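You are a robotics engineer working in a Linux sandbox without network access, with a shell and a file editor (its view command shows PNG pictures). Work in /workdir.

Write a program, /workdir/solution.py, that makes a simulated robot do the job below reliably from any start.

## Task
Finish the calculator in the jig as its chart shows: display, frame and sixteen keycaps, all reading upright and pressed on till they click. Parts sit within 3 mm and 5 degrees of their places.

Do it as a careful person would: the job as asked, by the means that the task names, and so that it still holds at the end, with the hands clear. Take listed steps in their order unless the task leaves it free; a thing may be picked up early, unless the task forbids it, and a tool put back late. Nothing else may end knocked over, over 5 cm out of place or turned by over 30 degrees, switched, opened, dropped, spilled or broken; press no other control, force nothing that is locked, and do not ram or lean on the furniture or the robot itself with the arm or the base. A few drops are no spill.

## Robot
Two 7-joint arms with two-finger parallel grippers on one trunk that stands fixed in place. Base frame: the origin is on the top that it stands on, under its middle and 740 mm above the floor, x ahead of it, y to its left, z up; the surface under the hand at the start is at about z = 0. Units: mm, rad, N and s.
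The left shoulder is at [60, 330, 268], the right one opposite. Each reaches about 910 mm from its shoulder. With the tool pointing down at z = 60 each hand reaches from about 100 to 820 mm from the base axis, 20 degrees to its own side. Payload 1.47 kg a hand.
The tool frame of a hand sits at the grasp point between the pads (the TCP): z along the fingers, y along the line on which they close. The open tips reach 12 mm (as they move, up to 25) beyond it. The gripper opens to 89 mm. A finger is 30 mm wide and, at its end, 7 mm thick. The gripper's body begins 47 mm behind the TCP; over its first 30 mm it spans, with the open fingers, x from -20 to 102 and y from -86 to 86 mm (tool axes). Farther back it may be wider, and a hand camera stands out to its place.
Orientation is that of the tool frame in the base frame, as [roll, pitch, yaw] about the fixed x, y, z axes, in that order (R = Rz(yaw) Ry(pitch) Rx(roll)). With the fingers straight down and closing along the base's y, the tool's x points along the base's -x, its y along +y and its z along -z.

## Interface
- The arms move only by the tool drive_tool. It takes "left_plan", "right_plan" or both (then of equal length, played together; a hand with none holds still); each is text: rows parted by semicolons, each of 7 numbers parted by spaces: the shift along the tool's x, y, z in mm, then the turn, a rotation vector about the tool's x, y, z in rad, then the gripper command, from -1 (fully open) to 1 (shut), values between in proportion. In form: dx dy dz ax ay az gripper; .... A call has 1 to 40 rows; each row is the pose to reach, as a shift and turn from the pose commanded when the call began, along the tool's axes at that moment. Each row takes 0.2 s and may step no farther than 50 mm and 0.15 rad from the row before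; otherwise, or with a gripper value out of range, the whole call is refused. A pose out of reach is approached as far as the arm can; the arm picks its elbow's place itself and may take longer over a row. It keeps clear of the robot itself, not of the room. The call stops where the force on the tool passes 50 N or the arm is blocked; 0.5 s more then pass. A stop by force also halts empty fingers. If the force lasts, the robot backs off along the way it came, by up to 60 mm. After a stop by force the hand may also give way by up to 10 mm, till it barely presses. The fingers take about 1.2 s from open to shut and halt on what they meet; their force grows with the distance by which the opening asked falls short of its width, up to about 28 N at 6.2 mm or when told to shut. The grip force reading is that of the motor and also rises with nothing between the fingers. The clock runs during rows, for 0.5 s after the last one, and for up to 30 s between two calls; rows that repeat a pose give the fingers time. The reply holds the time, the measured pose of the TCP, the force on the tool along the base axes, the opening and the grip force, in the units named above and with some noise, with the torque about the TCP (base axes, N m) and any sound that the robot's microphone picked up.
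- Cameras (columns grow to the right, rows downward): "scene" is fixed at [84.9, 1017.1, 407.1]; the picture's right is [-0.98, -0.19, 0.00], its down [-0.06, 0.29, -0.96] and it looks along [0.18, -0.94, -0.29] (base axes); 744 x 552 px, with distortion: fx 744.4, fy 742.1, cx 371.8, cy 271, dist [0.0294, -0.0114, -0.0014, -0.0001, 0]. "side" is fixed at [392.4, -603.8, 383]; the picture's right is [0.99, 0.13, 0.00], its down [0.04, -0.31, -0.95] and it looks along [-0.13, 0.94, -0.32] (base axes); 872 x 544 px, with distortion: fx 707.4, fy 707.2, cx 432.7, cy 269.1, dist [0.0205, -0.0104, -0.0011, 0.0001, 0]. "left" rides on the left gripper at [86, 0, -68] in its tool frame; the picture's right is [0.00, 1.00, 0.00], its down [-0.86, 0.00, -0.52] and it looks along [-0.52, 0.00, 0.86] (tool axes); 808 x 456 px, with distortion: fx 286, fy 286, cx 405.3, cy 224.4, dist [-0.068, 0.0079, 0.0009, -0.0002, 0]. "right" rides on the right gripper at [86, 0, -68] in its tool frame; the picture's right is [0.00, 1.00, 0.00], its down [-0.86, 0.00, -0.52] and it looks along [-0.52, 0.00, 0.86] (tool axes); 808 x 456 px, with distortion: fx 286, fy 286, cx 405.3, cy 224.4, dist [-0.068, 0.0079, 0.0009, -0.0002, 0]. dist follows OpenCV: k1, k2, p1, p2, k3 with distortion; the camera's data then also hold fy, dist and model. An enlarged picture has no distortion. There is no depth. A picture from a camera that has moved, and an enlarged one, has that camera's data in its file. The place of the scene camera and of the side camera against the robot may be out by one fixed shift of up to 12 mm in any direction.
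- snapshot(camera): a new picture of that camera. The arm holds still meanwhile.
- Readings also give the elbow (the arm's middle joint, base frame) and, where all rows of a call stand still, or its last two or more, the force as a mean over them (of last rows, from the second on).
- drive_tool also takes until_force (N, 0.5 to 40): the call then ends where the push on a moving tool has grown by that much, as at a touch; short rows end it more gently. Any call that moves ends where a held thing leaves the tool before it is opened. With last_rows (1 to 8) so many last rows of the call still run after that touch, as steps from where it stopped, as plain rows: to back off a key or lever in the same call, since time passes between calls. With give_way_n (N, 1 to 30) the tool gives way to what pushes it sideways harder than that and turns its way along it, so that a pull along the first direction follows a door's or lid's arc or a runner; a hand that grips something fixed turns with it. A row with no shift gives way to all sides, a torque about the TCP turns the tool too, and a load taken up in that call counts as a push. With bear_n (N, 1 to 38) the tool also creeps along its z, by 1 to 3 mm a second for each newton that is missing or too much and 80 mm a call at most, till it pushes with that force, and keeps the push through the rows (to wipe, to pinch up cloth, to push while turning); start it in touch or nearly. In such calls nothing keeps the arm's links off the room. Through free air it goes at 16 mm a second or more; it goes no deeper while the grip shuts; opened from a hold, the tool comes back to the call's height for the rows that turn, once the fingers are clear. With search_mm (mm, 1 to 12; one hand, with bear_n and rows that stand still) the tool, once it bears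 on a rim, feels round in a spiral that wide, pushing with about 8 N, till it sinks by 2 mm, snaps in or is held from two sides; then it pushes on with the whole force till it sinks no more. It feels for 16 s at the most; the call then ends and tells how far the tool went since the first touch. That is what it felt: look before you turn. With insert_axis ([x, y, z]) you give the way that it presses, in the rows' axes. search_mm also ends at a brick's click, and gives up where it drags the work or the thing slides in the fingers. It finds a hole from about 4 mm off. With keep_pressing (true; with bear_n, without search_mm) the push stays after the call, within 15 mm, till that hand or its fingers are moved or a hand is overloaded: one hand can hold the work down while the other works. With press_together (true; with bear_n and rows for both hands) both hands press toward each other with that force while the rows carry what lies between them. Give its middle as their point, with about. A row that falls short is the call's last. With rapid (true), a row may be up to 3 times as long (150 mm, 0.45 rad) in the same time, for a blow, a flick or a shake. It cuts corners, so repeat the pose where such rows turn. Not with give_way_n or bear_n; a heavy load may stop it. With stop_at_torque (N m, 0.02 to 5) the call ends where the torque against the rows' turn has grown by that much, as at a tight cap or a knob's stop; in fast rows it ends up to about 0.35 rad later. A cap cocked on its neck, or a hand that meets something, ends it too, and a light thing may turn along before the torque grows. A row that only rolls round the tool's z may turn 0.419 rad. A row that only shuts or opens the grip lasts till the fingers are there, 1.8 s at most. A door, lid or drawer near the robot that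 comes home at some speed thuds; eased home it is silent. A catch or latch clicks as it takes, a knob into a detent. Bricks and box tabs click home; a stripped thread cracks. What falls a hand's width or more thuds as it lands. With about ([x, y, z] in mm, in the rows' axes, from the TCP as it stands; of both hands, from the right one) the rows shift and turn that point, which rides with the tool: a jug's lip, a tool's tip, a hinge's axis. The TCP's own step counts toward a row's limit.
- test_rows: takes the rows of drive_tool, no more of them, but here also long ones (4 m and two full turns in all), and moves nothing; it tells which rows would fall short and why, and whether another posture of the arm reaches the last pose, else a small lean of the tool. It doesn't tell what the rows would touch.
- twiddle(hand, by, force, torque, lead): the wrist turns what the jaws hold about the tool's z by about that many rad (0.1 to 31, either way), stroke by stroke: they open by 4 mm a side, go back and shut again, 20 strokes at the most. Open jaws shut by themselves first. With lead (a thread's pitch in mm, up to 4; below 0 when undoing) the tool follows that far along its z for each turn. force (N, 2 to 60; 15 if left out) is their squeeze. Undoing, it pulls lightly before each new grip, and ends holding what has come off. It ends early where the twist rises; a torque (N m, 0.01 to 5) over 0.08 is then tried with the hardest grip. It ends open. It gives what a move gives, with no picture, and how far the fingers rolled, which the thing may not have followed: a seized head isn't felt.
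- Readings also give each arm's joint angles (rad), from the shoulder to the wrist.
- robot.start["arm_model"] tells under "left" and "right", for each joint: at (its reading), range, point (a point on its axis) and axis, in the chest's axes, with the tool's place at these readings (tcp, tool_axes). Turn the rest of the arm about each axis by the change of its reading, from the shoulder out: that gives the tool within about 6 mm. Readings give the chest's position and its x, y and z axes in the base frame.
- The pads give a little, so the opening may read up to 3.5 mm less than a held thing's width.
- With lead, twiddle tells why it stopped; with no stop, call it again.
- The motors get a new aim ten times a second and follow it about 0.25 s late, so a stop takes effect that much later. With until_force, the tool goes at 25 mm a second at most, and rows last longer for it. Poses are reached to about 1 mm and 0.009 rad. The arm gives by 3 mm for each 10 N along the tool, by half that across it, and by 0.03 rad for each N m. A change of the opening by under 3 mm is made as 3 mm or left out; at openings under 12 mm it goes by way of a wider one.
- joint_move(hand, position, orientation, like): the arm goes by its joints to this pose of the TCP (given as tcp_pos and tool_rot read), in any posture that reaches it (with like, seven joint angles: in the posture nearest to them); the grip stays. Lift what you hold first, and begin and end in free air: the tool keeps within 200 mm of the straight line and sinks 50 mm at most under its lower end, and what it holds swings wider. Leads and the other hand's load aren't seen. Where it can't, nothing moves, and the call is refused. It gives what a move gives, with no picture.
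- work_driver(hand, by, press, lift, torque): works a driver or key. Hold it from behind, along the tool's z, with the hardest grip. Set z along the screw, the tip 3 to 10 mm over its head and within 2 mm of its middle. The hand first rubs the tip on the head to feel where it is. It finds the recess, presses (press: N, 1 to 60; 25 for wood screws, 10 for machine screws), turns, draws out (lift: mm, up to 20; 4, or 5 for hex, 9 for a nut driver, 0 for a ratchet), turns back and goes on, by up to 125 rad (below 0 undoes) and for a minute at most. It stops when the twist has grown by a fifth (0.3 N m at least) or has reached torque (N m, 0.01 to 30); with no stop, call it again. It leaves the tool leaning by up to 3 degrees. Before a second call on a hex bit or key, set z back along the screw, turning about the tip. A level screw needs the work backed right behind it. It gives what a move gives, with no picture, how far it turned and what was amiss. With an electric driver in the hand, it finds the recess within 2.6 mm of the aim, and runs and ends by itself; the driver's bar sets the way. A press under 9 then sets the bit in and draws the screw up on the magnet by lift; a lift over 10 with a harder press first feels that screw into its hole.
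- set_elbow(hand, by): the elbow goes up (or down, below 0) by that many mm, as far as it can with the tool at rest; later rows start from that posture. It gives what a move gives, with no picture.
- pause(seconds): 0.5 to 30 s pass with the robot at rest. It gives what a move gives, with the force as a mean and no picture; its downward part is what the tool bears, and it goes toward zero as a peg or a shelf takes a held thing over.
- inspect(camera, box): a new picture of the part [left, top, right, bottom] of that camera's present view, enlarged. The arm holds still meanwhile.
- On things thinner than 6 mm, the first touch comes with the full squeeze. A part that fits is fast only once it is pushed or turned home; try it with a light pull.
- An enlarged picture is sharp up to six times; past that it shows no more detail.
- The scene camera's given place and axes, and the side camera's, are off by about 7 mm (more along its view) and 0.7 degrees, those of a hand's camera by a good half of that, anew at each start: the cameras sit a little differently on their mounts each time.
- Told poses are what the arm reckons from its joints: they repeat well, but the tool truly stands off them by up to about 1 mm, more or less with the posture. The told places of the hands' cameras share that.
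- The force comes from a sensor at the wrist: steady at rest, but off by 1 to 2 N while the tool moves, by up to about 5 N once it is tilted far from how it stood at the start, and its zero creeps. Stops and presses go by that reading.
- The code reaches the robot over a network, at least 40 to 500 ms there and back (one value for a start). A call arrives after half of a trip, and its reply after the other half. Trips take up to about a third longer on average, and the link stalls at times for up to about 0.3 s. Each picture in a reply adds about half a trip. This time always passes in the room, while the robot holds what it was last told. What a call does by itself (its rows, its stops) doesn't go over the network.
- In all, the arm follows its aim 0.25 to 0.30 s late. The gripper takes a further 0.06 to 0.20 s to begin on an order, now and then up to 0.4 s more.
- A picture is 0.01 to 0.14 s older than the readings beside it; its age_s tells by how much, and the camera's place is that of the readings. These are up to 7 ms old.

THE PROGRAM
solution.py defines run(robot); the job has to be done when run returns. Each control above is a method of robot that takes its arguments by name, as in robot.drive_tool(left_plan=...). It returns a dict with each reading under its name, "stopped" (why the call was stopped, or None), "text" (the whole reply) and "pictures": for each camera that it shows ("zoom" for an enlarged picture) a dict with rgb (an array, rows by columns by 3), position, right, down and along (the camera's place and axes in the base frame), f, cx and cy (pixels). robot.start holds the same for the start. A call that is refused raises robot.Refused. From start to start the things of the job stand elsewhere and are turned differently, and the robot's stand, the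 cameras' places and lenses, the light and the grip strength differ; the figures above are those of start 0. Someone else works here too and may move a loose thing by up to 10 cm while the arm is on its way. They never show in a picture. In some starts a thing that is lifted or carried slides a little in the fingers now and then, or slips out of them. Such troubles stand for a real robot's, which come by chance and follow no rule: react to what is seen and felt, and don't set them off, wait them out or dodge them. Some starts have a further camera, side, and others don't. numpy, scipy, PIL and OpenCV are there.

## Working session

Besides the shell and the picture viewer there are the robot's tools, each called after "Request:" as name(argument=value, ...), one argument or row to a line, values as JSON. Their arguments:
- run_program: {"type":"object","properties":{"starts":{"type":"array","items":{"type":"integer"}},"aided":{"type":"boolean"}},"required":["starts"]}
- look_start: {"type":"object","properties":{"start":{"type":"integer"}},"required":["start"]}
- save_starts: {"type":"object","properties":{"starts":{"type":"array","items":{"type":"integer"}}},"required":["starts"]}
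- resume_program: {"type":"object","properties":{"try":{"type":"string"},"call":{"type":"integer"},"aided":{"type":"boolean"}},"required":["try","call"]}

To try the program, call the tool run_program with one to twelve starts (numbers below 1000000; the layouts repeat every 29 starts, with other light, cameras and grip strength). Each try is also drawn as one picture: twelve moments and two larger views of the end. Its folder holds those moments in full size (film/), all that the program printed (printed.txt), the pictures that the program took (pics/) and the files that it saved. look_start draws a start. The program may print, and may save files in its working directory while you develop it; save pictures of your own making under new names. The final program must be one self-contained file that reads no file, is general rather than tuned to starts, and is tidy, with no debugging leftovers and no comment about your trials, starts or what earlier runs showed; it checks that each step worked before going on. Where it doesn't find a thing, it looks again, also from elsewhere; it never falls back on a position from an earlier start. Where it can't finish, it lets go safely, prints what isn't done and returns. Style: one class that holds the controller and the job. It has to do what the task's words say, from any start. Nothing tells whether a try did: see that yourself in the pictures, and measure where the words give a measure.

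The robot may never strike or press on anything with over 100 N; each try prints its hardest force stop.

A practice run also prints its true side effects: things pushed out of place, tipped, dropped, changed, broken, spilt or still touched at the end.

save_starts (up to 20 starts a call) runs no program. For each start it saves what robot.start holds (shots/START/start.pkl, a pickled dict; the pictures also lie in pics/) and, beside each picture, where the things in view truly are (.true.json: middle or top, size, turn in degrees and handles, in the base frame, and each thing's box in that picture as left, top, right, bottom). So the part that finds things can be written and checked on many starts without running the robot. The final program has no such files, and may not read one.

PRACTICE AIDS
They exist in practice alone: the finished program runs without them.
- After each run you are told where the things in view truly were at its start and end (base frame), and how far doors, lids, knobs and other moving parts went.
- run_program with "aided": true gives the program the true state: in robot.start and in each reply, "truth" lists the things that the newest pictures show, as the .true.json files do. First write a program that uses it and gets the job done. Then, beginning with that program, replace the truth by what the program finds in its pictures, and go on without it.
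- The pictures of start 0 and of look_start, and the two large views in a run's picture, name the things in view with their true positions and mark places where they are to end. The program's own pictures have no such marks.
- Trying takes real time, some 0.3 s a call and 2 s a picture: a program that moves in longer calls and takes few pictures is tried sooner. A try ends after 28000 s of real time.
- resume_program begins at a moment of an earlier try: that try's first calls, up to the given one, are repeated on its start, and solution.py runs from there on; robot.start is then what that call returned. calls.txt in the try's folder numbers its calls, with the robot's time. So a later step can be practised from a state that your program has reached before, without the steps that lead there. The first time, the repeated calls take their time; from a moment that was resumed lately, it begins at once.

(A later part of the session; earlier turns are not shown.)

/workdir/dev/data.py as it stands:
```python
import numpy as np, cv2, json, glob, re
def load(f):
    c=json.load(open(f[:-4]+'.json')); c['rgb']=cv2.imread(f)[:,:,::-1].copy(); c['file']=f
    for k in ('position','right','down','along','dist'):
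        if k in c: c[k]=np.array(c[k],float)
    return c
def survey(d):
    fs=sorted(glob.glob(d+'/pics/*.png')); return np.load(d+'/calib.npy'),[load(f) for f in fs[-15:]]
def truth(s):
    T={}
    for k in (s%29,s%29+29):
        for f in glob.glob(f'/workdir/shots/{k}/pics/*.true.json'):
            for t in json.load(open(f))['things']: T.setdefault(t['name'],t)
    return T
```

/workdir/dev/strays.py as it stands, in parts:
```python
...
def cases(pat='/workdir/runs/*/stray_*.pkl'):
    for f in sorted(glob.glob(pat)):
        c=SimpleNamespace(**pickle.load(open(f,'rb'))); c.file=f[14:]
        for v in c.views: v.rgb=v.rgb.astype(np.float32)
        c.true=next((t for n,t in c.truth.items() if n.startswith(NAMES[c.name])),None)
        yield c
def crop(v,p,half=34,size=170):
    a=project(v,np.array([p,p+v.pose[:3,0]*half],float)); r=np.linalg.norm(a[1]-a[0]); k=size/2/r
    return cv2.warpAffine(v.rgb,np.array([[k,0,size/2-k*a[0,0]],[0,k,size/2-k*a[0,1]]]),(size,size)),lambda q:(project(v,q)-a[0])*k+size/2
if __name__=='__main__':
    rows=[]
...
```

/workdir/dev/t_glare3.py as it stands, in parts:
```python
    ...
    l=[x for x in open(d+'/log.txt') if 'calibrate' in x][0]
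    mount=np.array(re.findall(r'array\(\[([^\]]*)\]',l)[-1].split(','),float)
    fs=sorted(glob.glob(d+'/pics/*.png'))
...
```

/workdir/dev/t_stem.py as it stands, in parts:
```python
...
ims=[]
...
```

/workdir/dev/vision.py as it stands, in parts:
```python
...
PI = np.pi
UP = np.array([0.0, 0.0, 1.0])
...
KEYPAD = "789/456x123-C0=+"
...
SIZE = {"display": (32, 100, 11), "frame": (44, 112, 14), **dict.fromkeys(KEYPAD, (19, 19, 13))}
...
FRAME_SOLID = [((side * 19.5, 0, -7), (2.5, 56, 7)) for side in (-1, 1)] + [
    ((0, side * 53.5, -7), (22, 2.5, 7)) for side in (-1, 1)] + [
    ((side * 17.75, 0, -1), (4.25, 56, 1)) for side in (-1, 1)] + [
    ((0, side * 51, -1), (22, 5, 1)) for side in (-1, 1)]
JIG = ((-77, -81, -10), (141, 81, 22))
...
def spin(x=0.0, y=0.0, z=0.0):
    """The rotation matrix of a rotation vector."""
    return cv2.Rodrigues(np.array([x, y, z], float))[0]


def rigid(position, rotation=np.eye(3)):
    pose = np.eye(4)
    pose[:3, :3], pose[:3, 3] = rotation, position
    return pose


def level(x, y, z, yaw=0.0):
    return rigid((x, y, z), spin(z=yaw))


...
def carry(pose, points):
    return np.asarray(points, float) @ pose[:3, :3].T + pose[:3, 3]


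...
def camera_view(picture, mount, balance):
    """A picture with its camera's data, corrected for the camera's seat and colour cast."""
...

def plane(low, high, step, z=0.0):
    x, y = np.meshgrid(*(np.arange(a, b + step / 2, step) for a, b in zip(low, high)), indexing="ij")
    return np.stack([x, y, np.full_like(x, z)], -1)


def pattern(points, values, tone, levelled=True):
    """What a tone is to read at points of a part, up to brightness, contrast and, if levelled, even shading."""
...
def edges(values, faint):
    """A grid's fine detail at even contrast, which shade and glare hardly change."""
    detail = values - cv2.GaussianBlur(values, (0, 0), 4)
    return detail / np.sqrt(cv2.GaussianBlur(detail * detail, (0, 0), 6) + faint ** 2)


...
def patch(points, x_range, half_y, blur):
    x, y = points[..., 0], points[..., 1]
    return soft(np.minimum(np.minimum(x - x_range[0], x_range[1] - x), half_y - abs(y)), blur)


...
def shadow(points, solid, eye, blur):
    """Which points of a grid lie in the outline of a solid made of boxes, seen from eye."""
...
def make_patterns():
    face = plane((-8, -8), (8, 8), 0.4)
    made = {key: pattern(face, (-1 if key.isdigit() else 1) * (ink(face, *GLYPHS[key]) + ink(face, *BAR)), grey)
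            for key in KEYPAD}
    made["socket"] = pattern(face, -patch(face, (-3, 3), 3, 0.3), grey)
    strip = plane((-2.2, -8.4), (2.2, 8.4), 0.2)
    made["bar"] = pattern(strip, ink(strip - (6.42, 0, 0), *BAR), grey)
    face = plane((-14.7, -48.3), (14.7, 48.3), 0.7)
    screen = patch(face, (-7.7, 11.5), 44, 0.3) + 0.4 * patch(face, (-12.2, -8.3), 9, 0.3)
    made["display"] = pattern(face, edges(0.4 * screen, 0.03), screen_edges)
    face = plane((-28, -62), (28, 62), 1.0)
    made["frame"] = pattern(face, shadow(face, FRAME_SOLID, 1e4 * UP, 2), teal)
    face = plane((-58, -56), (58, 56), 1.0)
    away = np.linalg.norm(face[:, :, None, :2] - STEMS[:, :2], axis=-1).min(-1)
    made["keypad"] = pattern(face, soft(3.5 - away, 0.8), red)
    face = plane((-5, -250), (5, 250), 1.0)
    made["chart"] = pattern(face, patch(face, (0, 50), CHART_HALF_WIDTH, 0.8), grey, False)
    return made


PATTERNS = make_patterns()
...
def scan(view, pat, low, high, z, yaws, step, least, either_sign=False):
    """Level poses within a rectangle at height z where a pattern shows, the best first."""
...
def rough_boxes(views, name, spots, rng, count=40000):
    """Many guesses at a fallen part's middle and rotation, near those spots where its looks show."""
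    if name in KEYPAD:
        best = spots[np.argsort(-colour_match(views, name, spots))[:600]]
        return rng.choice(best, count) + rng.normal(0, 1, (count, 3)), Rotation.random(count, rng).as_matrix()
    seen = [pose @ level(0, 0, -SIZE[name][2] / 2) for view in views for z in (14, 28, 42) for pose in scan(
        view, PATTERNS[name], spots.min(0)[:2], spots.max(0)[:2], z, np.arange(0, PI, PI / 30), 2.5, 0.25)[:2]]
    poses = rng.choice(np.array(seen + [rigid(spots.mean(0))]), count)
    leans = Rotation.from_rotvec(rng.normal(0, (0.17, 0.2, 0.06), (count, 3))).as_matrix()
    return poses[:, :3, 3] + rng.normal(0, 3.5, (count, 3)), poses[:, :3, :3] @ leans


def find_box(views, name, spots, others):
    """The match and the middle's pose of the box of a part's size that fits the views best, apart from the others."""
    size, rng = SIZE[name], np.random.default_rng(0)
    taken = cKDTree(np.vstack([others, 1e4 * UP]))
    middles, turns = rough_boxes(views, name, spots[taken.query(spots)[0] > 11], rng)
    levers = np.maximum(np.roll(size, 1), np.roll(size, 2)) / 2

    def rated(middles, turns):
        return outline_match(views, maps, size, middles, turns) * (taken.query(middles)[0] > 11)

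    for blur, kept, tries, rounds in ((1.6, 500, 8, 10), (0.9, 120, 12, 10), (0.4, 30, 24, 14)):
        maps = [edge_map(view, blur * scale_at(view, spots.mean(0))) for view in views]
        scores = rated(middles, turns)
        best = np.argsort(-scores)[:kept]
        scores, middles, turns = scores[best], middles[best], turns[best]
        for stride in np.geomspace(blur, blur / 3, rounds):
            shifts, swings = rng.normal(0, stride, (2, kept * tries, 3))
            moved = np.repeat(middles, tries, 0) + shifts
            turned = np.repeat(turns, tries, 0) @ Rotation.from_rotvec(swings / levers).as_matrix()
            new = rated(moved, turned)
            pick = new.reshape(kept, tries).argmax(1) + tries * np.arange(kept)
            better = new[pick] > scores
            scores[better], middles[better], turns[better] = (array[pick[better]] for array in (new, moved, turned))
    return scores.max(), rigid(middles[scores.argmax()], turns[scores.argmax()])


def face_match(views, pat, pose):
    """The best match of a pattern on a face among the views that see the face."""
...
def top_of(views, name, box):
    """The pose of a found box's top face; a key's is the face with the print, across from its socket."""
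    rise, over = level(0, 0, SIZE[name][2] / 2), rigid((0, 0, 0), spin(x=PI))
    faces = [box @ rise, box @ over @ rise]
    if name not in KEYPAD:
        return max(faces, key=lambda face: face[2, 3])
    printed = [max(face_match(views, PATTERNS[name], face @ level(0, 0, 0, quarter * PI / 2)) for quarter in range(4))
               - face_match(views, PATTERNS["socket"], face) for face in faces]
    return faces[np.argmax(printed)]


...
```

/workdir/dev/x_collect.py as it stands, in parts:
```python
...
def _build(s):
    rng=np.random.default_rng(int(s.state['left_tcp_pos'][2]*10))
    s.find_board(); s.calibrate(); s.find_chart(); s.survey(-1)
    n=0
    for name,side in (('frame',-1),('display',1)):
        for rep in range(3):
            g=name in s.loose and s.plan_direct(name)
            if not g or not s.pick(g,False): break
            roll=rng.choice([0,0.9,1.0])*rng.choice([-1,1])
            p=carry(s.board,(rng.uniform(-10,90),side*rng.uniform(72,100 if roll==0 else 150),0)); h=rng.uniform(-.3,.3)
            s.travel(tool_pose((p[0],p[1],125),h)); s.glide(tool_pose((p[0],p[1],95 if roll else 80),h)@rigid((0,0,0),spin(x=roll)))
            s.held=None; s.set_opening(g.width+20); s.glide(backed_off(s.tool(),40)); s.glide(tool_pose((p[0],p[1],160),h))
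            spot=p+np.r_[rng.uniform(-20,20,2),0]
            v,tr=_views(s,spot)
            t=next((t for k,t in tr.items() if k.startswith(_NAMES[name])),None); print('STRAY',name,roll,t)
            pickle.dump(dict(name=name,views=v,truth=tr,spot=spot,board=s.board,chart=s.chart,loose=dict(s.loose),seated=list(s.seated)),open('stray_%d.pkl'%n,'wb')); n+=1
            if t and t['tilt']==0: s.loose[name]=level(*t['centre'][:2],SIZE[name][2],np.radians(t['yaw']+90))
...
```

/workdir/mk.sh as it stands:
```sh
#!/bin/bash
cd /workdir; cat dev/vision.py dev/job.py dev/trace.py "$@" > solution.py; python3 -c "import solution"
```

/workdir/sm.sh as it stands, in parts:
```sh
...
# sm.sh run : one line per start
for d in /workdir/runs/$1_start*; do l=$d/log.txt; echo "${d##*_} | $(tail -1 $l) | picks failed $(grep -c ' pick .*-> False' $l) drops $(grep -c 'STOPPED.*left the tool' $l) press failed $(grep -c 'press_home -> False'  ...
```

Request:
run_program(
  starts=[124,125,126,127,128,129,130,131],
  aided=true,
)

```text
start 124: the program ran to its end; ended at 162 s after 89 calls; force stops 0; side effects: none; picture: runs/029_start124/film.png
truly, at the start (base frame, mm): display module middle [335.0, 378.0, 6.0], turned 162.0 degrees; display frame middle [359.0, -123.0, 7.0], turned -1.0 degrees; seven keycap middle [300.0, 302.0, 7.0], turned 70.0 degrees; eight keycap middle [292.0, -38.0, 7.0], turned -103.0 degrees; nine keycap middle [358.0, -11.0, 7.0], turned -174.0 degrees; divide keycap middle [266.0, -85.0, 7.0], turned -179.0 degrees; four keycap middle [397.0, 1.0, 7.0], turned 61.0 degrees; five keycap middle [419.0, 349.0, 7.0], turned 91.0 degrees; six keycap middle [224.0, -72.0, 7.0], turned 167.0 degrees; times keycap middle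 [374.0, -56.0, 7.0], turned 167.0 degrees; one keycap middle [107.0, 114.0, 7.0], turned -27.0 degrees; two keycap middle [80.0, 209.0, 7.0], turned -135.0 degrees; three keycap middle [390.0, 278.0, 7.0], turned -113.0 degrees; minus keycap middle [317.0, 238.0, 7.0], turned 1.0 degrees; clear keycap middle [217.0, 299.0, 7.0], turned 154.0 degrees; zero keycap middle [82.0, 73.0, 7.0], turned 42.0 degrees
truly, at the end (base frame, mm): display module middle [292.0, 227.0, 6.0], turned -180.0 degrees; display frame middle [276.0, -20.0, 15.0], turned -8.0 degrees; seven keycap middle [300.0, 302.0, 7.0], turned 70.0 degrees; eight keycap middle [292.0, -38.0, 7.0], turned -102.0 degrees; nine keycap middle [358.0, -11.0, 7.0], turned -174.0 degrees; divide keycap middle [266.0, -85.0, 7.0], turned -179.0 degrees; four keycap middle [397.0, 1.0, 7.0], turned 61.0 degrees; five keycap middle [419.0, 349.0, 7.0], turned 91.0 degrees; six keycap middle [224.0, -72.0, 7.0], turned 167.0 degrees; times keycap middle [374.0, -56.0, 7.0], turned 167.0 degrees; one keycap middle [107.0, 114.0, 7.0], turned -27.0 degrees; two keycap middle [80.0, 209.0, 7.0], turned -135.0 degrees; three keycap middle [390.0, 278.0, 7.0], turned -113.0 degrees; minus keycap middle [318.0, 253.0, 7.0], turned -2.0 degrees; clear keycap middle [217.0, 299.0, 7.0], turned 154.0 degrees; zero keycap middle [82.0, 73.0, 7.0], turned 42.0 degrees

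start 125: the program ran to its end; ended at 258 s after 132 calls; force stops 0; side effects: none; picture: runs/029_start125/film.png
truly, at the start (base frame, mm): display module middle [402.0, 628.0, 6.0], turned -97.0 degrees; display frame middle [493.0, 300.0, 7.0], turned -98.0 degrees; seven keycap middle [273.0, 648.0, 7.0], turned 61.0 degrees; eight keycap middle [202.0, 503.0, 7.0], turned 158.0 degrees; nine keycap middle [249.0, 283.0, 7.0], turned -107.0 degrees; divide keycap middle [248.0, 350.0, 7.0], turned -46.0 degrees; four keycap middle [379.0, 347.0, 7.0], turned -70.0 degrees; five keycap middle [224.0, 674.0, 7.0], turned -151.0 degrees; six keycap middle [500.0, 561.0, 7.0], turned 160.0 degrees; times keycap middle [144.0, 439.0, 7.0], turned 9.0 degrees; one keycap middle [433.0, 350.0, 7.0], turned -102.0 degrees; two keycap middle [139.0, 491.0, 7.0], turned -154.0 degrees; three keycap middle [138.0, 608.0, 7.0], turned -102.0 degrees; minus keycap middle [271.0, 593.0, 7.0], turned -106.0 degrees; clear keycap middle [182.0, 657.0, 7.0], turned -45.0 degrees; zero keycap middle [147.0, 700.0, 7.0], turned 52.0 degrees
truly, at the end (base frame, mm): display module middle [356.0, 491.0, 35.0], turned -168.0 degrees; display frame middle [374.0, 371.0, 17.0], turned 177.0 degrees; seven keycap middle [273.0, 648.0, 7.0], turned 61.0 degrees; eight keycap middle [202.0, 503.0, 7.0], turned 158.0 degrees; nine keycap middle [249.0, 283.0, 7.0], turned -107.0 degrees; divide keycap middle [248.0, 350.0, 7.0], turned -46.0 degrees; four keycap middle [398.0, 378.0, 7.0], turned -69.0 degrees; five keycap middle [224.0, 674.0, 7.0], turned -151.0 degrees; six keycap middle [500.0, 561.0, 7.0], turned 160.0 degrees; times keycap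 middle [144.0, 439.0, 7.0], turned 9.0 degrees; one keycap middle [433.0, 350.0, 7.0], turned -102.0 degrees; two keycap middle [139.0, 491.0, 7.0], turned -154.0 degrees; three keycap middle [138.0, 608.0, 7.0], turned -102.0 degrees; minus keycap middle [252.0, 567.0, 7.0], turned 103.0 degrees; clear keycap middle [182.0, 657.0, 7.0], turned -45.0 degrees; zero keycap middle [147.0, 700.0, 7.0], turned 52.0 degrees

start 126: the program ran to its end; ended at 169 s after 89 calls; force stops 0; side effects: none; picture: runs/029_start126/film.png
truly, at the start (base frame, mm): display module middle [492.0, 228.0, 6.0], turned -105.0 degrees; display frame middle [456.0, 7.0, 7.0], turned -100.0 degrees; seven keycap middle [369.0, 381.0, 7.0], turned -10.0 degrees; eight keycap middle [338.0, 64.0, 7.0], turned -163.0 degrees; nine keycap middle [202.0, 140.0, 7.0], turned 175.0 degrees; divide keycap middle [322.0, -47.0, 7.0], turned 104.0 degrees; four keycap middle [365.0, -52.0, 7.0], turned 86.0 degrees; five keycap middle [188.0, 361.0, 7.0], turned 144.0 degrees; six keycap middle [65.0, 172.0, 7.0], turned 93.0 degrees; times keycap middle [547.0, -77.0, 7.0], turned 15.0 degrees; one keycap middle [279.0, -80.0, 7.0], turned 46.0 degrees; two keycap middle [240.0, 13.0, 7.0], turned 153.0 degrees; three keycap middle [150.0, 103.0, 7.0], turned 109.0 degrees; minus keycap middle [323.0, 306.0, 7.0], turned 123.0 degrees; clear keycap middle [245.0, -28.0, 7.0], turned -160.0 degrees; zero keycap middle [195.0, 294.0, 7.0], turned -4.0 degrees
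truly, at the end (base frame, mm): display module middle [335.0, 278.0, 6.0], turned -166.0 degrees; display frame middle [350.0, 59.0, 7.0], turned 0.0 degrees; seven keycap middle [369.0, 381.0, 7.0], turned -10.0 degrees; eight keycap middle [337.0, 57.0, 7.0], turned 177.0 degrees; nine keycap middle [202.0, 140.0, 7.0], turned 175.0 degrees; divide keycap middle [322.0, -47.0, 7.0], turned 104.0 degrees; four keycap middle [365.0, -52.0, 7.0], turned 86.0 degrees; five keycap middle [188.0, 361.0, 7.0], turned 144.0 degrees; six keycap middle [65.0, 172.0, 7.0], turned 93.0 degrees; times keycap middle [547.0, -77.0, 7.0], turned 15.0 degrees; one keycap middle [279.0, -80.0, 7.0], turned 46.0 degrees; two keycap middle [240.0, 13.0, 7.0], turned 153.0 degrees; three keycap middle [150.0, 103.0, 7.0], turned 109.0 degrees; minus keycap middle [323.0, 306.0, 7.0], turned 123.0 degrees; clear keycap middle [245.0, -28.0, 7.0], turned -160.0 degrees; zero keycap middle [195.0, 294.0, 7.0], turned -4.0 degrees

start 127: the program ran to its end; ended at 222 s after 112 calls; force stops 0; side effects: none; picture: runs/029_start127/film.png
truly, at the start (base frame, mm): display module middle [417.0, 298.0, 6.0], turned 172.0 degrees; display frame middle [452.0, -49.0, 7.0], turned -101.0 degrees; seven keycap middle [269.0, 388.0, 7.0], turned -19.0 degrees; eight keycap middle [458.0, 40.0, 7.0], turned 5.0 degrees; nine keycap middle [159.0, 252.0, 7.0], turned -79.0 degrees; divide keycap middle [285.0, 30.0, 7.0], turned -86.0 degrees; four keycap middle [110.0, 215.0, 7.0], turned 46.0 degrees; five keycap middle [267.0, 309.0, 7.0], turned -152.0 degrees; six keycap middle [492.0, 102.0, 7.0], turned -130.0 degrees; times keycap middle [100.0,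 54.0, 7.0], turned -59.0 degrees; one keycap middle [333.0, -19.0, 7.0], turned -11.0 degrees; two keycap middle [371.0, 369.0, 7.0], turned 149.0 degrees; three keycap middle [137.0, 129.0, 7.0], turned 159.0 degrees; minus keycap middle [198.0, 385.0, 7.0], turned 20.0 degrees; clear keycap middle [202.0, 181.0, 7.0], turned 9.0 degrees; zero keycap middle [197.0, 320.0, 7.0], turned -50.0 degrees
truly, at the end (base frame, mm): display module middle [345.0, 311.0, 6.0], turned 160.0 degrees; display frame middle [308.0, 2.0, 15.0], turned 15.0 degrees; seven keycap middle [269.0, 388.0, 7.0], turned -19.0 degrees; eight keycap middle [458.0, 40.0, 7.0], turned 5.0 degrees; nine keycap middle [159.0, 252.0, 7.0], turned -79.0 degrees; divide keycap middle [310.0, -12.0, 7.0], turned 1.0 degrees; four keycap middle [110.0, 215.0, 7.0], turned 46.0 degrees; five keycap middle [267.0, 309.0, 7.0], turned -152.0 degrees; six keycap middle [492.0, 102.0, 7.0], turned -130.0 degrees; times keycap middle [100.0, 54.0, 7.0], turned -59.0 degrees; one keycap middle [333.0, -20.0, 7.0], turned -11.0 degrees; two keycap middle [371.0, 369.0, 7.0], turned 149.0 degrees; three keycap middle [137.0, 129.0, 7.0], turned 159.0 degrees; minus keycap middle [198.0, 385.0, 7.0], turned 20.0 degrees; clear keycap middle [202.0, 181.0, 7.0], turned 9.0 degrees; zero keycap middle [197.0, 320.0, 7.0], turned -50.0 degrees

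start 128: the program ran to its end; ended at 149 s after 71 calls; force stops 0; side effects: none; picture: runs/029_start128/film.png
truly, at the start (base frame, mm): display module middle [402.0, 323.0, 6.0], turned 84.0 degrees; display frame middle [404.0, -77.0, 7.0], turned -14.0 degrees; seven keycap middle [315.0, -8.0, 7.0], turned 178.0 degrees; eight keycap middle [372.0, 241.0, 7.0], turned 3.0 degrees; nine keycap middle [380.0, 0.0, 7.0], turned 50.0 degrees; divide keycap middle [143.0, -58.0, 7.0], turned 176.0 degrees; four keycap middle [180.0, -78.0, 7.0], turned 165.0 degrees; five keycap middle [324.0, 257.0, 7.0], turned -84.0 degrees; six keycap middle [57.0, 178.0, 7.0], turned 137.0 degrees; times keycap middle [258.0, -72.0, 7.0], turned 77.0 degrees; one keycap middle [232.0, 249.0, 7.0], turned 21.0 degrees; two keycap middle [443.0, 131.0, 7.0], turned -168.0 degrees; three keycap middle [231.0, 323.0, 7.0], turned -144.0 degrees; minus keycap middle [168.0, 272.0, 7.0], turned -93.0 degrees; clear keycap middle [211.0, -24.0, 7.0], turned -138.0 degrees; zero keycap middle [443.0, 204.0, 7.0], turned 118.0 degrees
truly, at the end (base frame, mm): display module middle [306.0, 228.0, 6.0], turned 13.0 degrees; display frame middle [437.0, -127.0, 7.0], turned -12.0 degrees; seven keycap middle [315.0, -8.0, 7.0], turned 178.0 degrees; eight keycap middle [372.0, 241.0, 7.0], turned 3.0 degrees; nine keycap middle [380.0, 0.0, 7.0], turned 50.0 degrees; divide keycap middle [143.0, -58.0, 7.0], turned 176.0 degrees; four keycap middle [180.0, -78.0, 7.0], turned 165.0 degrees; five keycap middle [322.0, 259.0, 7.0], turned -80.0 degrees; six keycap middle [57.0, 178.0, 7.0], turned 137.0 degrees; times keycap middle [258.0, -72.0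, 7.0], turned 77.0 degrees; one keycap middle [232.0, 249.0, 7.0], turned 21.0 degrees; two keycap middle [443.0, 131.0, 7.0], turned -168.0 degrees; three keycap middle [231.0, 323.0, 7.0], turned -144.0 degrees; minus keycap middle [168.0, 272.0, 7.0], turned -93.0 degrees; clear keycap middle [211.0, -24.0, 7.0], turned -138.0 degrees; zero keycap middle [443.0, 204.0, 7.0], turned 118.0 degrees

start 129: the program ran to its end; ended at 168 s after 89 calls; force stops 0; side effects: none; picture: runs/029_start129/film.png
truly, at the start (base frame, mm): display module middle [429.0, 369.0, 6.0], turned 18.0 degrees; display frame middle [449.0, -89.0, 7.0], turned -110.0 degrees; seven keycap middle [349.0, 349.0, 7.0], turned 11.0 degrees; eight keycap middle [170.0, 183.0, 7.0], turned -72.0 degrees; nine keycap middle [303.0, 253.0, 7.0], turned -4.0 degrees; divide keycap middle [112.0, 93.0, 7.0], turned -61.0 degrees; four keycap middle [339.0, -72.0, 7.0], turned 8.0 degrees; five keycap middle [553.0, 360.0, 7.0], turned -76.0 degrees; six keycap middle [496.0, 11.0, 7.0], turned 119.0 degrees; times keycap middle [137.0, -82.0, 7.0], turned 172.0 degrees; one keycap middle [297.0, 7.0, 7.0], turned 68.0 degrees; two keycap middle [133.0, 245.0, 7.0], turned -117.0 degrees; three keycap middle [348.0, 269.0, 7.0], turned -58.0 degrees; minus keycap middle [494.0, 109.0, 7.0], turned -2.0 degrees; clear keycap middle [281.0, -107.0, 7.0], turned -75.0 degrees; zero keycap middle [442.0, 274.0, 7.0], turned -13.0 degrees
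truly, at the end (base frame, mm): display module middle [338.0, 219.0, 8.0], turned 4.0 degrees; display frame middle [369.0, -15.0, 7.0], turned -7.0 degrees; seven keycap middle [349.0, 349.0, 7.0], turned 11.0 degrees; eight keycap middle [170.0, 183.0, 7.0], turned -72.0 degrees; nine keycap middle [303.0, 253.0, 7.0], turned -4.0 degrees; divide keycap middle [112.0, 93.0, 7.0], turned -61.0 degrees; four keycap middle [339.0, -72.0, 7.0], turned 8.0 degrees; five keycap middle [553.0, 360.0, 7.0], turned -76.0 degrees; six keycap middle [496.0, 11.0, 7.0], turned 119.0 degrees; times keycap middle [137.0, -82.0, 7.0], turned 172.0 degrees; one keycap middle [297.0, 7.0, 7.0], turned 68.0 degrees; two keycap middle [133.0, 245.0, 7.0], turned -117.0 degrees; three keycap middle [348.0, 269.0, 7.0], turned -57.0 degrees; minus keycap middle [494.0, 109.0, 7.0], turned -2.0 degrees; clear keycap middle [281.0, -107.0, 7.0], turned -75.0 degrees; zero keycap middle [442.0, 274.0, 7.0], turned -13.0 degrees

start 130: the program ran to its end; ended at 150 s after 97 calls; force stops 0; side effects: none; picture: runs/029_start130/film.png
truly, at the start (base frame, mm): display module middle [219.0, 347.0, 6.0], turned -112.0 degrees; display frame middle [388.0, -64.0, 7.0], turned -115.0 degrees; seven keycap middle [294.0, 294.0, 7.0], turned 22.0 degrees; eight keycap middle [286.0, 248.0, 7.0], turned -140.0 degrees; nine keycap middle [87.0, 61.0, 7.0], turned 125.0 degrees; divide keycap middle [163.0, -86.0, 7.0], turned -65.0 degrees; four keycap middle [122.0, 134.0, 7.0], turned -143.0 degrees; five keycap middle [157.0, 288.0, 7.0], turned -75.0 degrees; six keycap middle [475.0, 374.0, 7.0], turned 71.0 degrees; times keycap middle [120.0, -28.0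, 7.0], turned -53.0 degrees; one keycap middle [131.0, 86.0, 7.0], turned 41.0 degrees; two keycap middle [342.0, 263.0, 7.0], turned 177.0 degrees; three keycap middle [205.0, 251.0, 7.0], turned -105.0 degrees; minus keycap middle [423.0, 248.0, 7.0], turned -102.0 degrees; clear keycap middle [236.0, -72.0, 7.0], turned 18.0 degrees; zero keycap middle [439.0, 52.0, 7.0], turned -86.0 degrees
truly, at the end (base frame, mm): display module middle [219.0, 347.0, 6.0], turned -112.0 degrees; display frame middle [335.0, 4.0, 7.0], turned -5.0 degrees; seven keycap middle [294.0, 294.0, 7.0], turned 22.0 degrees; eight keycap middle [286.0, 248.0, 7.0], turned -140.0 degrees; nine keycap middle [87.0, 61.0, 7.0], turned 125.0 degrees; divide keycap middle [163.0, -86.0, 7.0], turned -65.0 degrees; four keycap middle [122.0, 134.0, 7.0], turned -143.0 degrees; five keycap middle [157.0, 288.0, 7.0], turned -75.0 degrees; six keycap middle [475.0, 374.0, 7.0], turned 71.0 degrees; times keycap middle [120.0, -28.0, 7.0], turned -53.0 degrees; one keycap middle [131.0, 86.0, 7.0], turned 41.0 degrees; two keycap middle [342.0, 263.0, 7.0], turned 177.0 degrees; three keycap middle [205.0, 251.0, 7.0], turned -105.0 degrees; minus keycap middle [423.0, 248.0, 7.0], turned -102.0 degrees; clear keycap middle [236.0, -72.0, 7.0], turned 18.0 degrees; zero keycap middle [439.0, 52.0, 7.0], turned -86.0 degrees

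start 131: the program ran to its end; ended at 177 s after 86 calls; force stops 0; side effects: none; picture: runs/029_start131/film.png
truly, at the start (base frame, mm): display module middle [478.0, 462.0, 6.0], turned -79.0 degrees; display frame middle [330.0, 41.0, 7.0], turned -150.0 degrees; seven keycap middle [109.0, 419.0, 7.0], turned 100.0 degrees; eight keycap middle [455.0, 151.0, 7.0], turned -92.0 degrees; nine keycap middle [183.0, 230.0, 7.0], turned 81.0 degrees; divide keycap middle [371.0, 397.0, 7.0], turned 64.0 degrees; four keycap middle [173.0, 286.0, 7.0], turned -95.0 degrees; five keycap middle [223.0, 393.0, 7.0], turned 124.0 degrees; six keycap middle [419.0, 462.0, 7.0], turned 111.0 degrees; times keycap middle [421.0, 112.0, 7.0], turned 108.0 degrees; one keycap middle [183.0, 177.0, 7.0], turned -103.0 degrees; two keycap middle [188.0, 440.0, 7.0], turned 27.0 degrees; three keycap middle [370.0, 449.0, 7.0], turned 144.0 degrees; minus keycap middle [487.0, 295.0, 7.0], turned -85.0 degrees; clear keycap middle [169.0, 40.0, 7.0], turned -167.0 degrees; zero keycap middle [489.0, 237.0, 7.0], turned 179.0 degrees
truly, at the end (base frame, mm): display module middle [347.0, 365.0, 9.0], turned -167.0 degrees; display frame middle [383.0, 163.0, 7.0], turned -176.0 degrees; seven keycap middle [109.0, 419.0, 7.0], turned 100.0 degrees; eight keycap middle [455.0, 151.0, 7.0], turned -92.0 degrees; nine keycap middle [183.0, 230.0, 7.0], turned 81.0 degrees; divide keycap middle [425.0, 389.0, 7.0], turned 67.0 degrees; four keycap middle [173.0, 286.0, 7.0], turned -95.0 degrees; five keycap middle [223.0, 393.0, 7.0], turned 124.0 degrees; six keycap middle [419.0, 462.0, 7.0], turned 111.0 degrees; times keycap middle [421.0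, 112.0, 7.0], turned 108.0 degrees; one keycap middle [183.0, 177.0, 7.0], turned -103.0 degrees; two keycap middle [188.0, 440.0, 7.0], turned 27.0 degrees; three keycap middle [370.0, 449.0, 7.0], turned 144.0 degrees; minus keycap middle [487.0, 295.0, 7.0], turned -85.0 degrees; clear keycap middle [169.0, 40.0, 7.0], turned -167.0 degrees; zero keycap middle [489.0, 237.0, 7.0], turned 179.0 degrees
```

```bash
cd /workdir && cat > dev/longcases.py <<'E'
from strays import *
import re
from data import load
def long_cases():
    out=[c for c in cases() if c.name not in KEYPAD and c.true is not None and np.linalg.norm(np.array(c.true['centre'][:2])-c.spot[:2])<100]
    for s,ids,spot,name,c,tilt,by in ((120,('071','073','076','078'),(379,199),'display',(411,263,6),180,(258.5,120)),(123,('095','098','100','102'),(364,191),'display',(359,225,16),90,(258.5,120))):
        d=f'/workdir/runs/028_start{s}'
        l=[x for x in open(d+'/log.txt') if 'calibrate' in x][0]
        mount=np.array(re.findall(r'array\(\[([^\]]*)\]',l)[-1].split(','),float)
        views=[camera_view(load(f'{d}/pics/{i}_zoom.png'),mount,np.ones(3)) for i in ids]
        bal=np.median(views[0].rgb,axis=(0,1)); 
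        for v in views: v.rgb=(v.rgb*(bal.mean()/bal)).astype(np.float32)
        out.append(SimpleNamespace(file=f'028_start{s}',name=name,views=views,spot=np.r_[spot,0.],true=dict(centre=c,tilt=tilt),board=level(*by,0),loose={},seated=[]))
    return out
def spots_of(c,spot=None):
    spot=c.spot if spot is None else spot
    spots=np.vstack([plane(spot[:2]-100,spot[:2]+100,2.5,z).reshape(-1,3) for z in np.arange(7,48,2.5)])
    loc=carry(np.linalg.inv(c.board),spots); gap=np.linalg.norm((loc-np.clip(loc,*JIG))[:,:2],axis=1)
    return spots[np.where(gap>12,spots[:,2]<23,(spots[:,2]>26)|(gap>0))]
if __name__=='__main__':
    C=long_cases(); ims=[]
    for i,c in enumerate(C):
        print(i,c.file[:-4],c.name,c.true['centre'],c.true['tilt'],len(c.views))
        im=crop(c.views[1],np.array(c.true['centre'],float),68,160)[0].clip(0,255).astype(np.uint8).copy(); cv2.putText(im,'%d:%d'%(i,c.true['tilt']),(2,14),0,0.5,(255,255,0)); ims.append(im)
    ims+=[np.zeros_like(ims[0])]*(-len(ims)%7); cv2.imwrite('/tmp/m.png',np.vstack([np.hstack(ims[i:i+7]) for i in range(0,len(ims),7)])[:,:,::-1])
E
cd dev; python3 longcases.py | awk '{printf "%s %s %s %s; ",$1,$3,$6,$7}'
```

```text
0 frame 24.0] 12; 1 display 13.0] 30; 2 frame 11.0] 10; 3 display 18.0] 14; 4 frame 21.0] 13; 5 display 21.0] 162; 6 frame 33.0] 14; 7 display 36.0] 0; 8 frame 15.0] 158; 9 display 6.0] 0; 10 frame 17.0] 171; 11 display 6.0] 0; 12 display 6.0] 0; 13 display 35.0] 15; 14 frame 7.0] 0; 15 display 6.0] 0; 16 frame 15.0] 158; 17 display 6.0] 0; 18 display 6.0] 180; 19 display 6.0] 0; 20 frame 7.0] 180; 21 display 8.0] 168; 22 frame 7.0] 0; 23 frame 7.0] 0; 24 display 9.0] 171; 25 display 6) 180; 26 display 16) 90; 
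```

View /tmp/m.png

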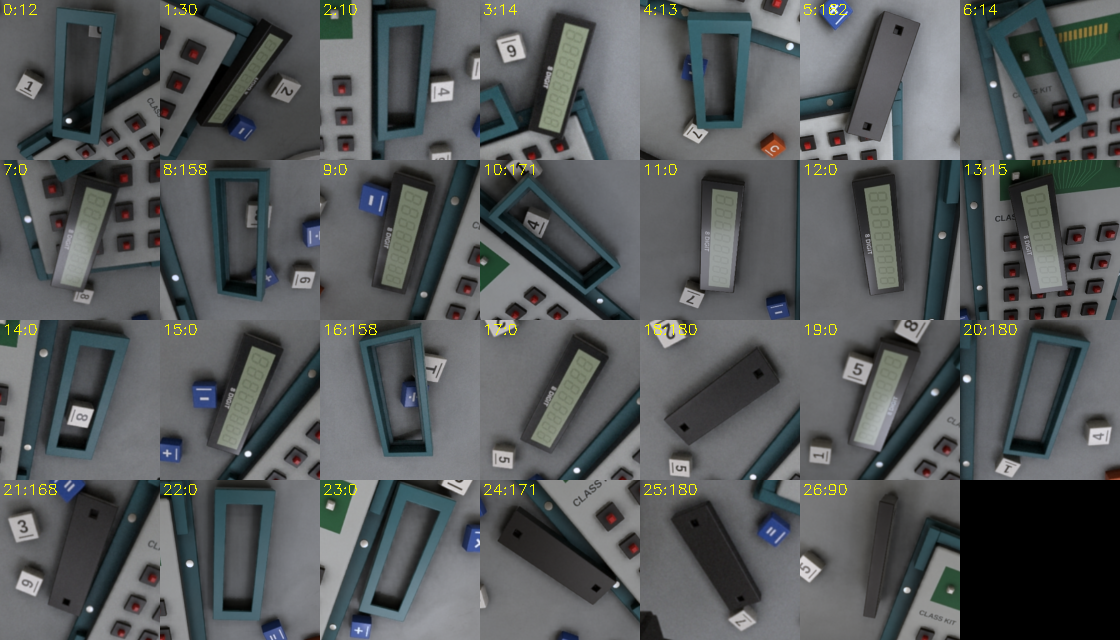

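```bash
cd /workdir && cp dev/job.py dev/job_v4.py && cp dev/vision.py dev/vision_v4.py && python3 - <<'E'
p='dev/vision.py'; s=open(p).read()
def rep(a,b):
    global s
    assert s.count(a)==1,a
    s=s.replace(a,b)
rep('''    made["socket"] = pattern(face, -patch(face, (-3, 3), 3, 0.3), grey)
''','''    made["key underside"] = pattern(face, -patch(face, (-3, 3), 3, 0.3), grey)
''')
rep('''    face = plane((-28, -62), (28, 62), 1.0)
    made["frame"] = pattern(face, shadow(face, FRAME_SOLID, 1e4 * UP, 2), teal)
''','''    sockets = patch(abs(face) - (0, 38, 0), (-3, 3), 3, 0.3)
    made["display underside"] = pattern(face, edges(-0.05 * sockets, 0.03), screen_edges)
    face = plane((-28, -62), (28, 62), 1.0)
    made["frame"] = pattern(face, shadow(face, FRAME_SOLID, 1e4 * UP, 2), teal)
    made["display bar"] = pattern(face, -patch(face, (-12, 12), 50, 2), grey)
    made["frame bar"] = pattern(face, patch(face, (-10, 10), 56, 2), teal)
    face = plane((-20.5, -40), (20.5, 40), 0.5)
    for name, inside in (("frame face", 13.5), ("frame underside", 17)):
        made[name] = pattern(face, -patch(face, (-inside, inside), 50, 0.3), lit_teal)
''')
rep('''def plane(low, high''','''def lit_teal(rgb):
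    return (rgb[..., 1] - rgb[..., 0]) / 255


def plane(low, high''')
rep('''    seen = [pose @ level(0, 0, -SIZE[name][2] / 2) for view in views for z in (14, 28, 42) for pose in scan(
        view, PATTERNS[name], spots.min(0)[:2], spots.max(0)[:2], z, np.arange(0, PI, PI / 30), 2.5, 0.25)[:2]]
''','''    low, high, yaws = spots.min(0)[:2], spots.max(0)[:2], np.arange(0, PI, PI / 30)
    flat, on_edge = level(0, 0, -SIZE[name][2] / 2), rigid(-UP * SIZE[name][0] / 2, spin(y=PI / 2))
    ways = ((name, flat), (name + " bar", flat), (name + " bar", on_edge))
    seen = [pose @ under for view, z, (looks, under) in product(views, (14, 28, 42), ways)
            for pose in scan(view, PATTERNS[looks], low, high, z, yaws, 2.5, 0.25)[:2]]
''')
rep('''def find_box(views, name, spots, others):
    """The match and the middle's pose of the box of a part's size that fits the views best, apart from the others."""
    size, rng = SIZE[name], np.random.default_rng(0)
    taken = cKDTree(np.vstack([others, 1e4 * UP]))
    middles, turns = rough_boxes(views, name, spots[taken.query(spots)[0] > 11], rng)
''','''def find_box(views, name, spots):
    """The match and the middle's pose of the box of a part's size, at one of the spots, that fits the views best."""
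    size, rng, free = SIZE[name], np.random.default_rng(0), cKDTree(spots)
    middles, turns = rough_boxes(views, name, spots, rng)
''')
rep("(taken.query(middles)[0] > 11)","(free.query(middles, distance_upper_bound=3)[0] < 3)")
rep('''    """The pose of a found box's top face; a key's is the face with the print, across from its socket."""
    rise, over = level(0, 0, SIZE[name][2] / 2), rigid((0, 0, 0), spin(x=PI))
    faces = [box @ rise, box @ over @ rise]
    if name not in KEYPAD:
        return max(faces, key=lambda face: face[2, 3])
    printed = [max(face_match(views, PATTERNS[name], face @ level(0, 0, 0, quarter * PI / 2)) for quarter in range(4))
               - face_match(views, PATTERNS["socket"], face) for face in faces]
    return faces[np.argmax(printed)]
''','''    """The pose of a found box's top face: the one that looks most like the part's top and least like its underside."""
    rise, over = level(0, 0, SIZE[name][2] / 2), rigid((0, 0, 0), spin(x=PI))
    top = PATTERNS["frame face" if name == "frame" else name]
    underside = PATTERNS["key underside" if name in KEYPAD else name + " underside"]
    turns = [level(0, 0, 0, yaw) for yaw in np.arange(0, 2 * PI, PI / 2 if name in KEYPAD else PI)]
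    return max((box @ rise, box @ over @ rise), key=lambda face: max(
        face_match(views, top, face @ turn) for turn in turns) - face_match(views, underside, face))
''')
open(p,'w').write(s)
E
cat > dev/t_long.py <<'E'
import time
from longcases import *
from multiprocessing import Pool
np.set_printoptions(suppress=True,precision=1)
C=long_cases()
def one(i):
    c=C[i]; t=np.array(c.true['centre']); t0=time.time()
    s,p=find_box(c.views,c.name,spots_of(c)); top=top_of(c.views,c.name,p)
    up=max((p@level(0,0,SIZE[c.name][2]/2),p@rigid((0,0,0),spin(x=PI))@level(0,0,SIZE[c.name][2]/2)),key=lambda f:f[2,3])
    T=PATTERNS['frame face' if c.name=='frame' else c.name]; U=PATTERNS[c.name+' underside']
    a=max(face_match(c.views,T,up@level(0,0,0,y)) for y in (0,PI)); b=face_match(c.views,U,up)
    return '%d %s %.2f %s tilt %.0f/%d top %.2f under %.2f t%.0f'%(i,c.name[0],s,p[:3,3]-t,np.degrees(np.arccos(top[2,2])),c.true['tilt'],a,b,time.time()-t0)
cv2.setNumThreads(0)
for r in Pool(2).map(one,[int(a) for a in sys.argv[1:]] or range(len(C))): print(r)
E
cd dev; OMP_NUM_THREADS=1 OPENBLAS_NUM_THREADS=1 python3 t_long.py
```

```text
0 f 0.78 [ 0.2 -1.   0.2] tilt 13/12 top 0.98 under 0.68 t18
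1 d 0.80 [ 0.  -0.1 -0.7] tilt 31/30 top 0.93 under 0.06 t16
2 f 0.78 [ 0.5 -0.2  0.5] tilt 11/10 top 0.98 under 0.67 t18
3 d 0.76 [-0.  -0.6 -1.1] tilt 14/14 top 0.91 under 0.07 t16
4 f 0.80 [ 0.4 -0.6 -0.5] tilt 13/13 top 0.98 under 0.67 t17
5 d 0.80 [ 0.6  0.1 -0. ] tilt 162/162 top 0.17 under 0.48 t16
6 f 0.76 [ 0.6 -0.7 -0.6] tilt 14/14 top 0.87 under 0.61 t18
7 d 0.69 [ 0.7 -0.2 -0.1] tilt 1/0 top 0.94 under 0.06 t17
8 f 0.79 [ 0.4  0.2 -0.3] tilt 21/158 top 0.91 under 0.89 t17
9 d 0.76 [ 0.7 -0.  -1.2] tilt 0/0 top 0.94 under 0.06 t17
10 f 0.82 [-0.1  0.3  0.3] tilt 171/171 top 0.88 under 0.91 t17
11 d 0.81 [-0.1  0.1 -0.1] tilt 0/0 top 0.95 under 0.06 t17
12 d 0.79 [ 0.   0.1 -0.3] tilt 0/0 top 0.94 under 0.05 t16
13 d 0.66 [-0.2 -0.1  0.3] tilt 15/15 top 0.94 under 0.06 t16
14 f 0.77 [ 0.8 -0.7  0.4] tilt 0/0 top 0.99 under 0.68 t17
15 d 0.73 [ 1.2 -0.4 -0.3] tilt 1/0 top 0.93 under 0.06 t16
16 f 0.76 [ 0.4  0.6 -0.5] tilt 21/158 top 0.89 under 0.88 t17
17 d 0.77 [ 0.9  0.  -1.1] tilt 2/0 top 0.91 under 0.07 t17
18 d 0.84 [ 0.   0.5 -0.6] tilt 179/180 top 0.06 under 0.48 t16
19 d 0.77 [ 0.8 -0.1 -0.6] tilt 2/0 top 0.93 under 0.06 t16
20 f 0.77 [-0.   0.1  0.2] tilt 180/180 top 0.88 under 0.92 t17
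21 d 0.76 [ 0.6 -0.  -0.4] tilt 168/168 top 0.13 under 0.43 t17
22 f 0.85 [-0.1  0.8  0. ] tilt 0/0 top 0.99 under 0.69 t17
23 f 0.82 [ 1.  -0.4  0. ] tilt 1/0 top 0.99 under 0.69 t17
24 d 0.79 [ 1.6 -0.   0.6] tilt 171/171 top 0.12 under 0.54 t16
25 d 0.81 [-0.1 -0.  -1.1] tilt 179/180 top 0.07 under 0.41 t16
26 d 0.79 [ 0.4  0.4 -0.6] tilt 90/90 top 0.73 under 0.04 t15
```

```bash
cd /workdir && python3 - <<'E'
p='dev/vision.py'; s=open(p).read()
a='''    face = plane((-20.5, -40), (20.5, 40), 0.5)
'''
b='''    face = np.vstack([plane((12, -40), (20.5, 40), 0.5) * (side, 1, 1) for side in (-1, 1)])
'''
assert a in s; open(p,'w').write(s.replace(a,b))
E
cd dev; OMP_NUM_THREADS=1 OPENBLAS_NUM_THREADS=1 python3 t_long.py 0 2 4 6 8 10 14 16 20 22 23
```

```text
0 f 0.78 [ 0.2 -1.   0.2] tilt 13/12 top 0.96 under 0.56 t15
2 f 0.78 [ 0.5 -0.2  0.5] tilt 11/10 top 0.95 under 0.50 t16
4 f 0.80 [ 0.4 -0.6 -0.5] tilt 13/13 top 0.96 under 0.48 t16
6 f 0.76 [ 0.6 -0.7 -0.6] tilt 14/14 top 0.95 under 0.56 t16
8 f 0.79 [ 0.4  0.2 -0.3] tilt 159/158 top 0.70 under 0.91 t16
10 f 0.82 [-0.1  0.3  0.3] tilt 171/171 top 0.67 under 0.95 t16
14 f 0.77 [ 0.8 -0.7  0.4] tilt 0/0 top 0.98 under 0.48 t16
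16 f 0.76 [ 0.4  0.6 -0.5] tilt 159/158 top 0.69 under 0.94 t16
20 f 0.77 [-0.   0.1  0.2] tilt 180/180 top 0.64 under 0.95 t16
22 f 0.85 [-0.1  0.8  0. ] tilt 0/0 top 0.98 under 0.49 t16
23 f 0.82 [ 1.  -0.4  0. ] tilt 1/0 top 0.98 under 0.49 t16
```

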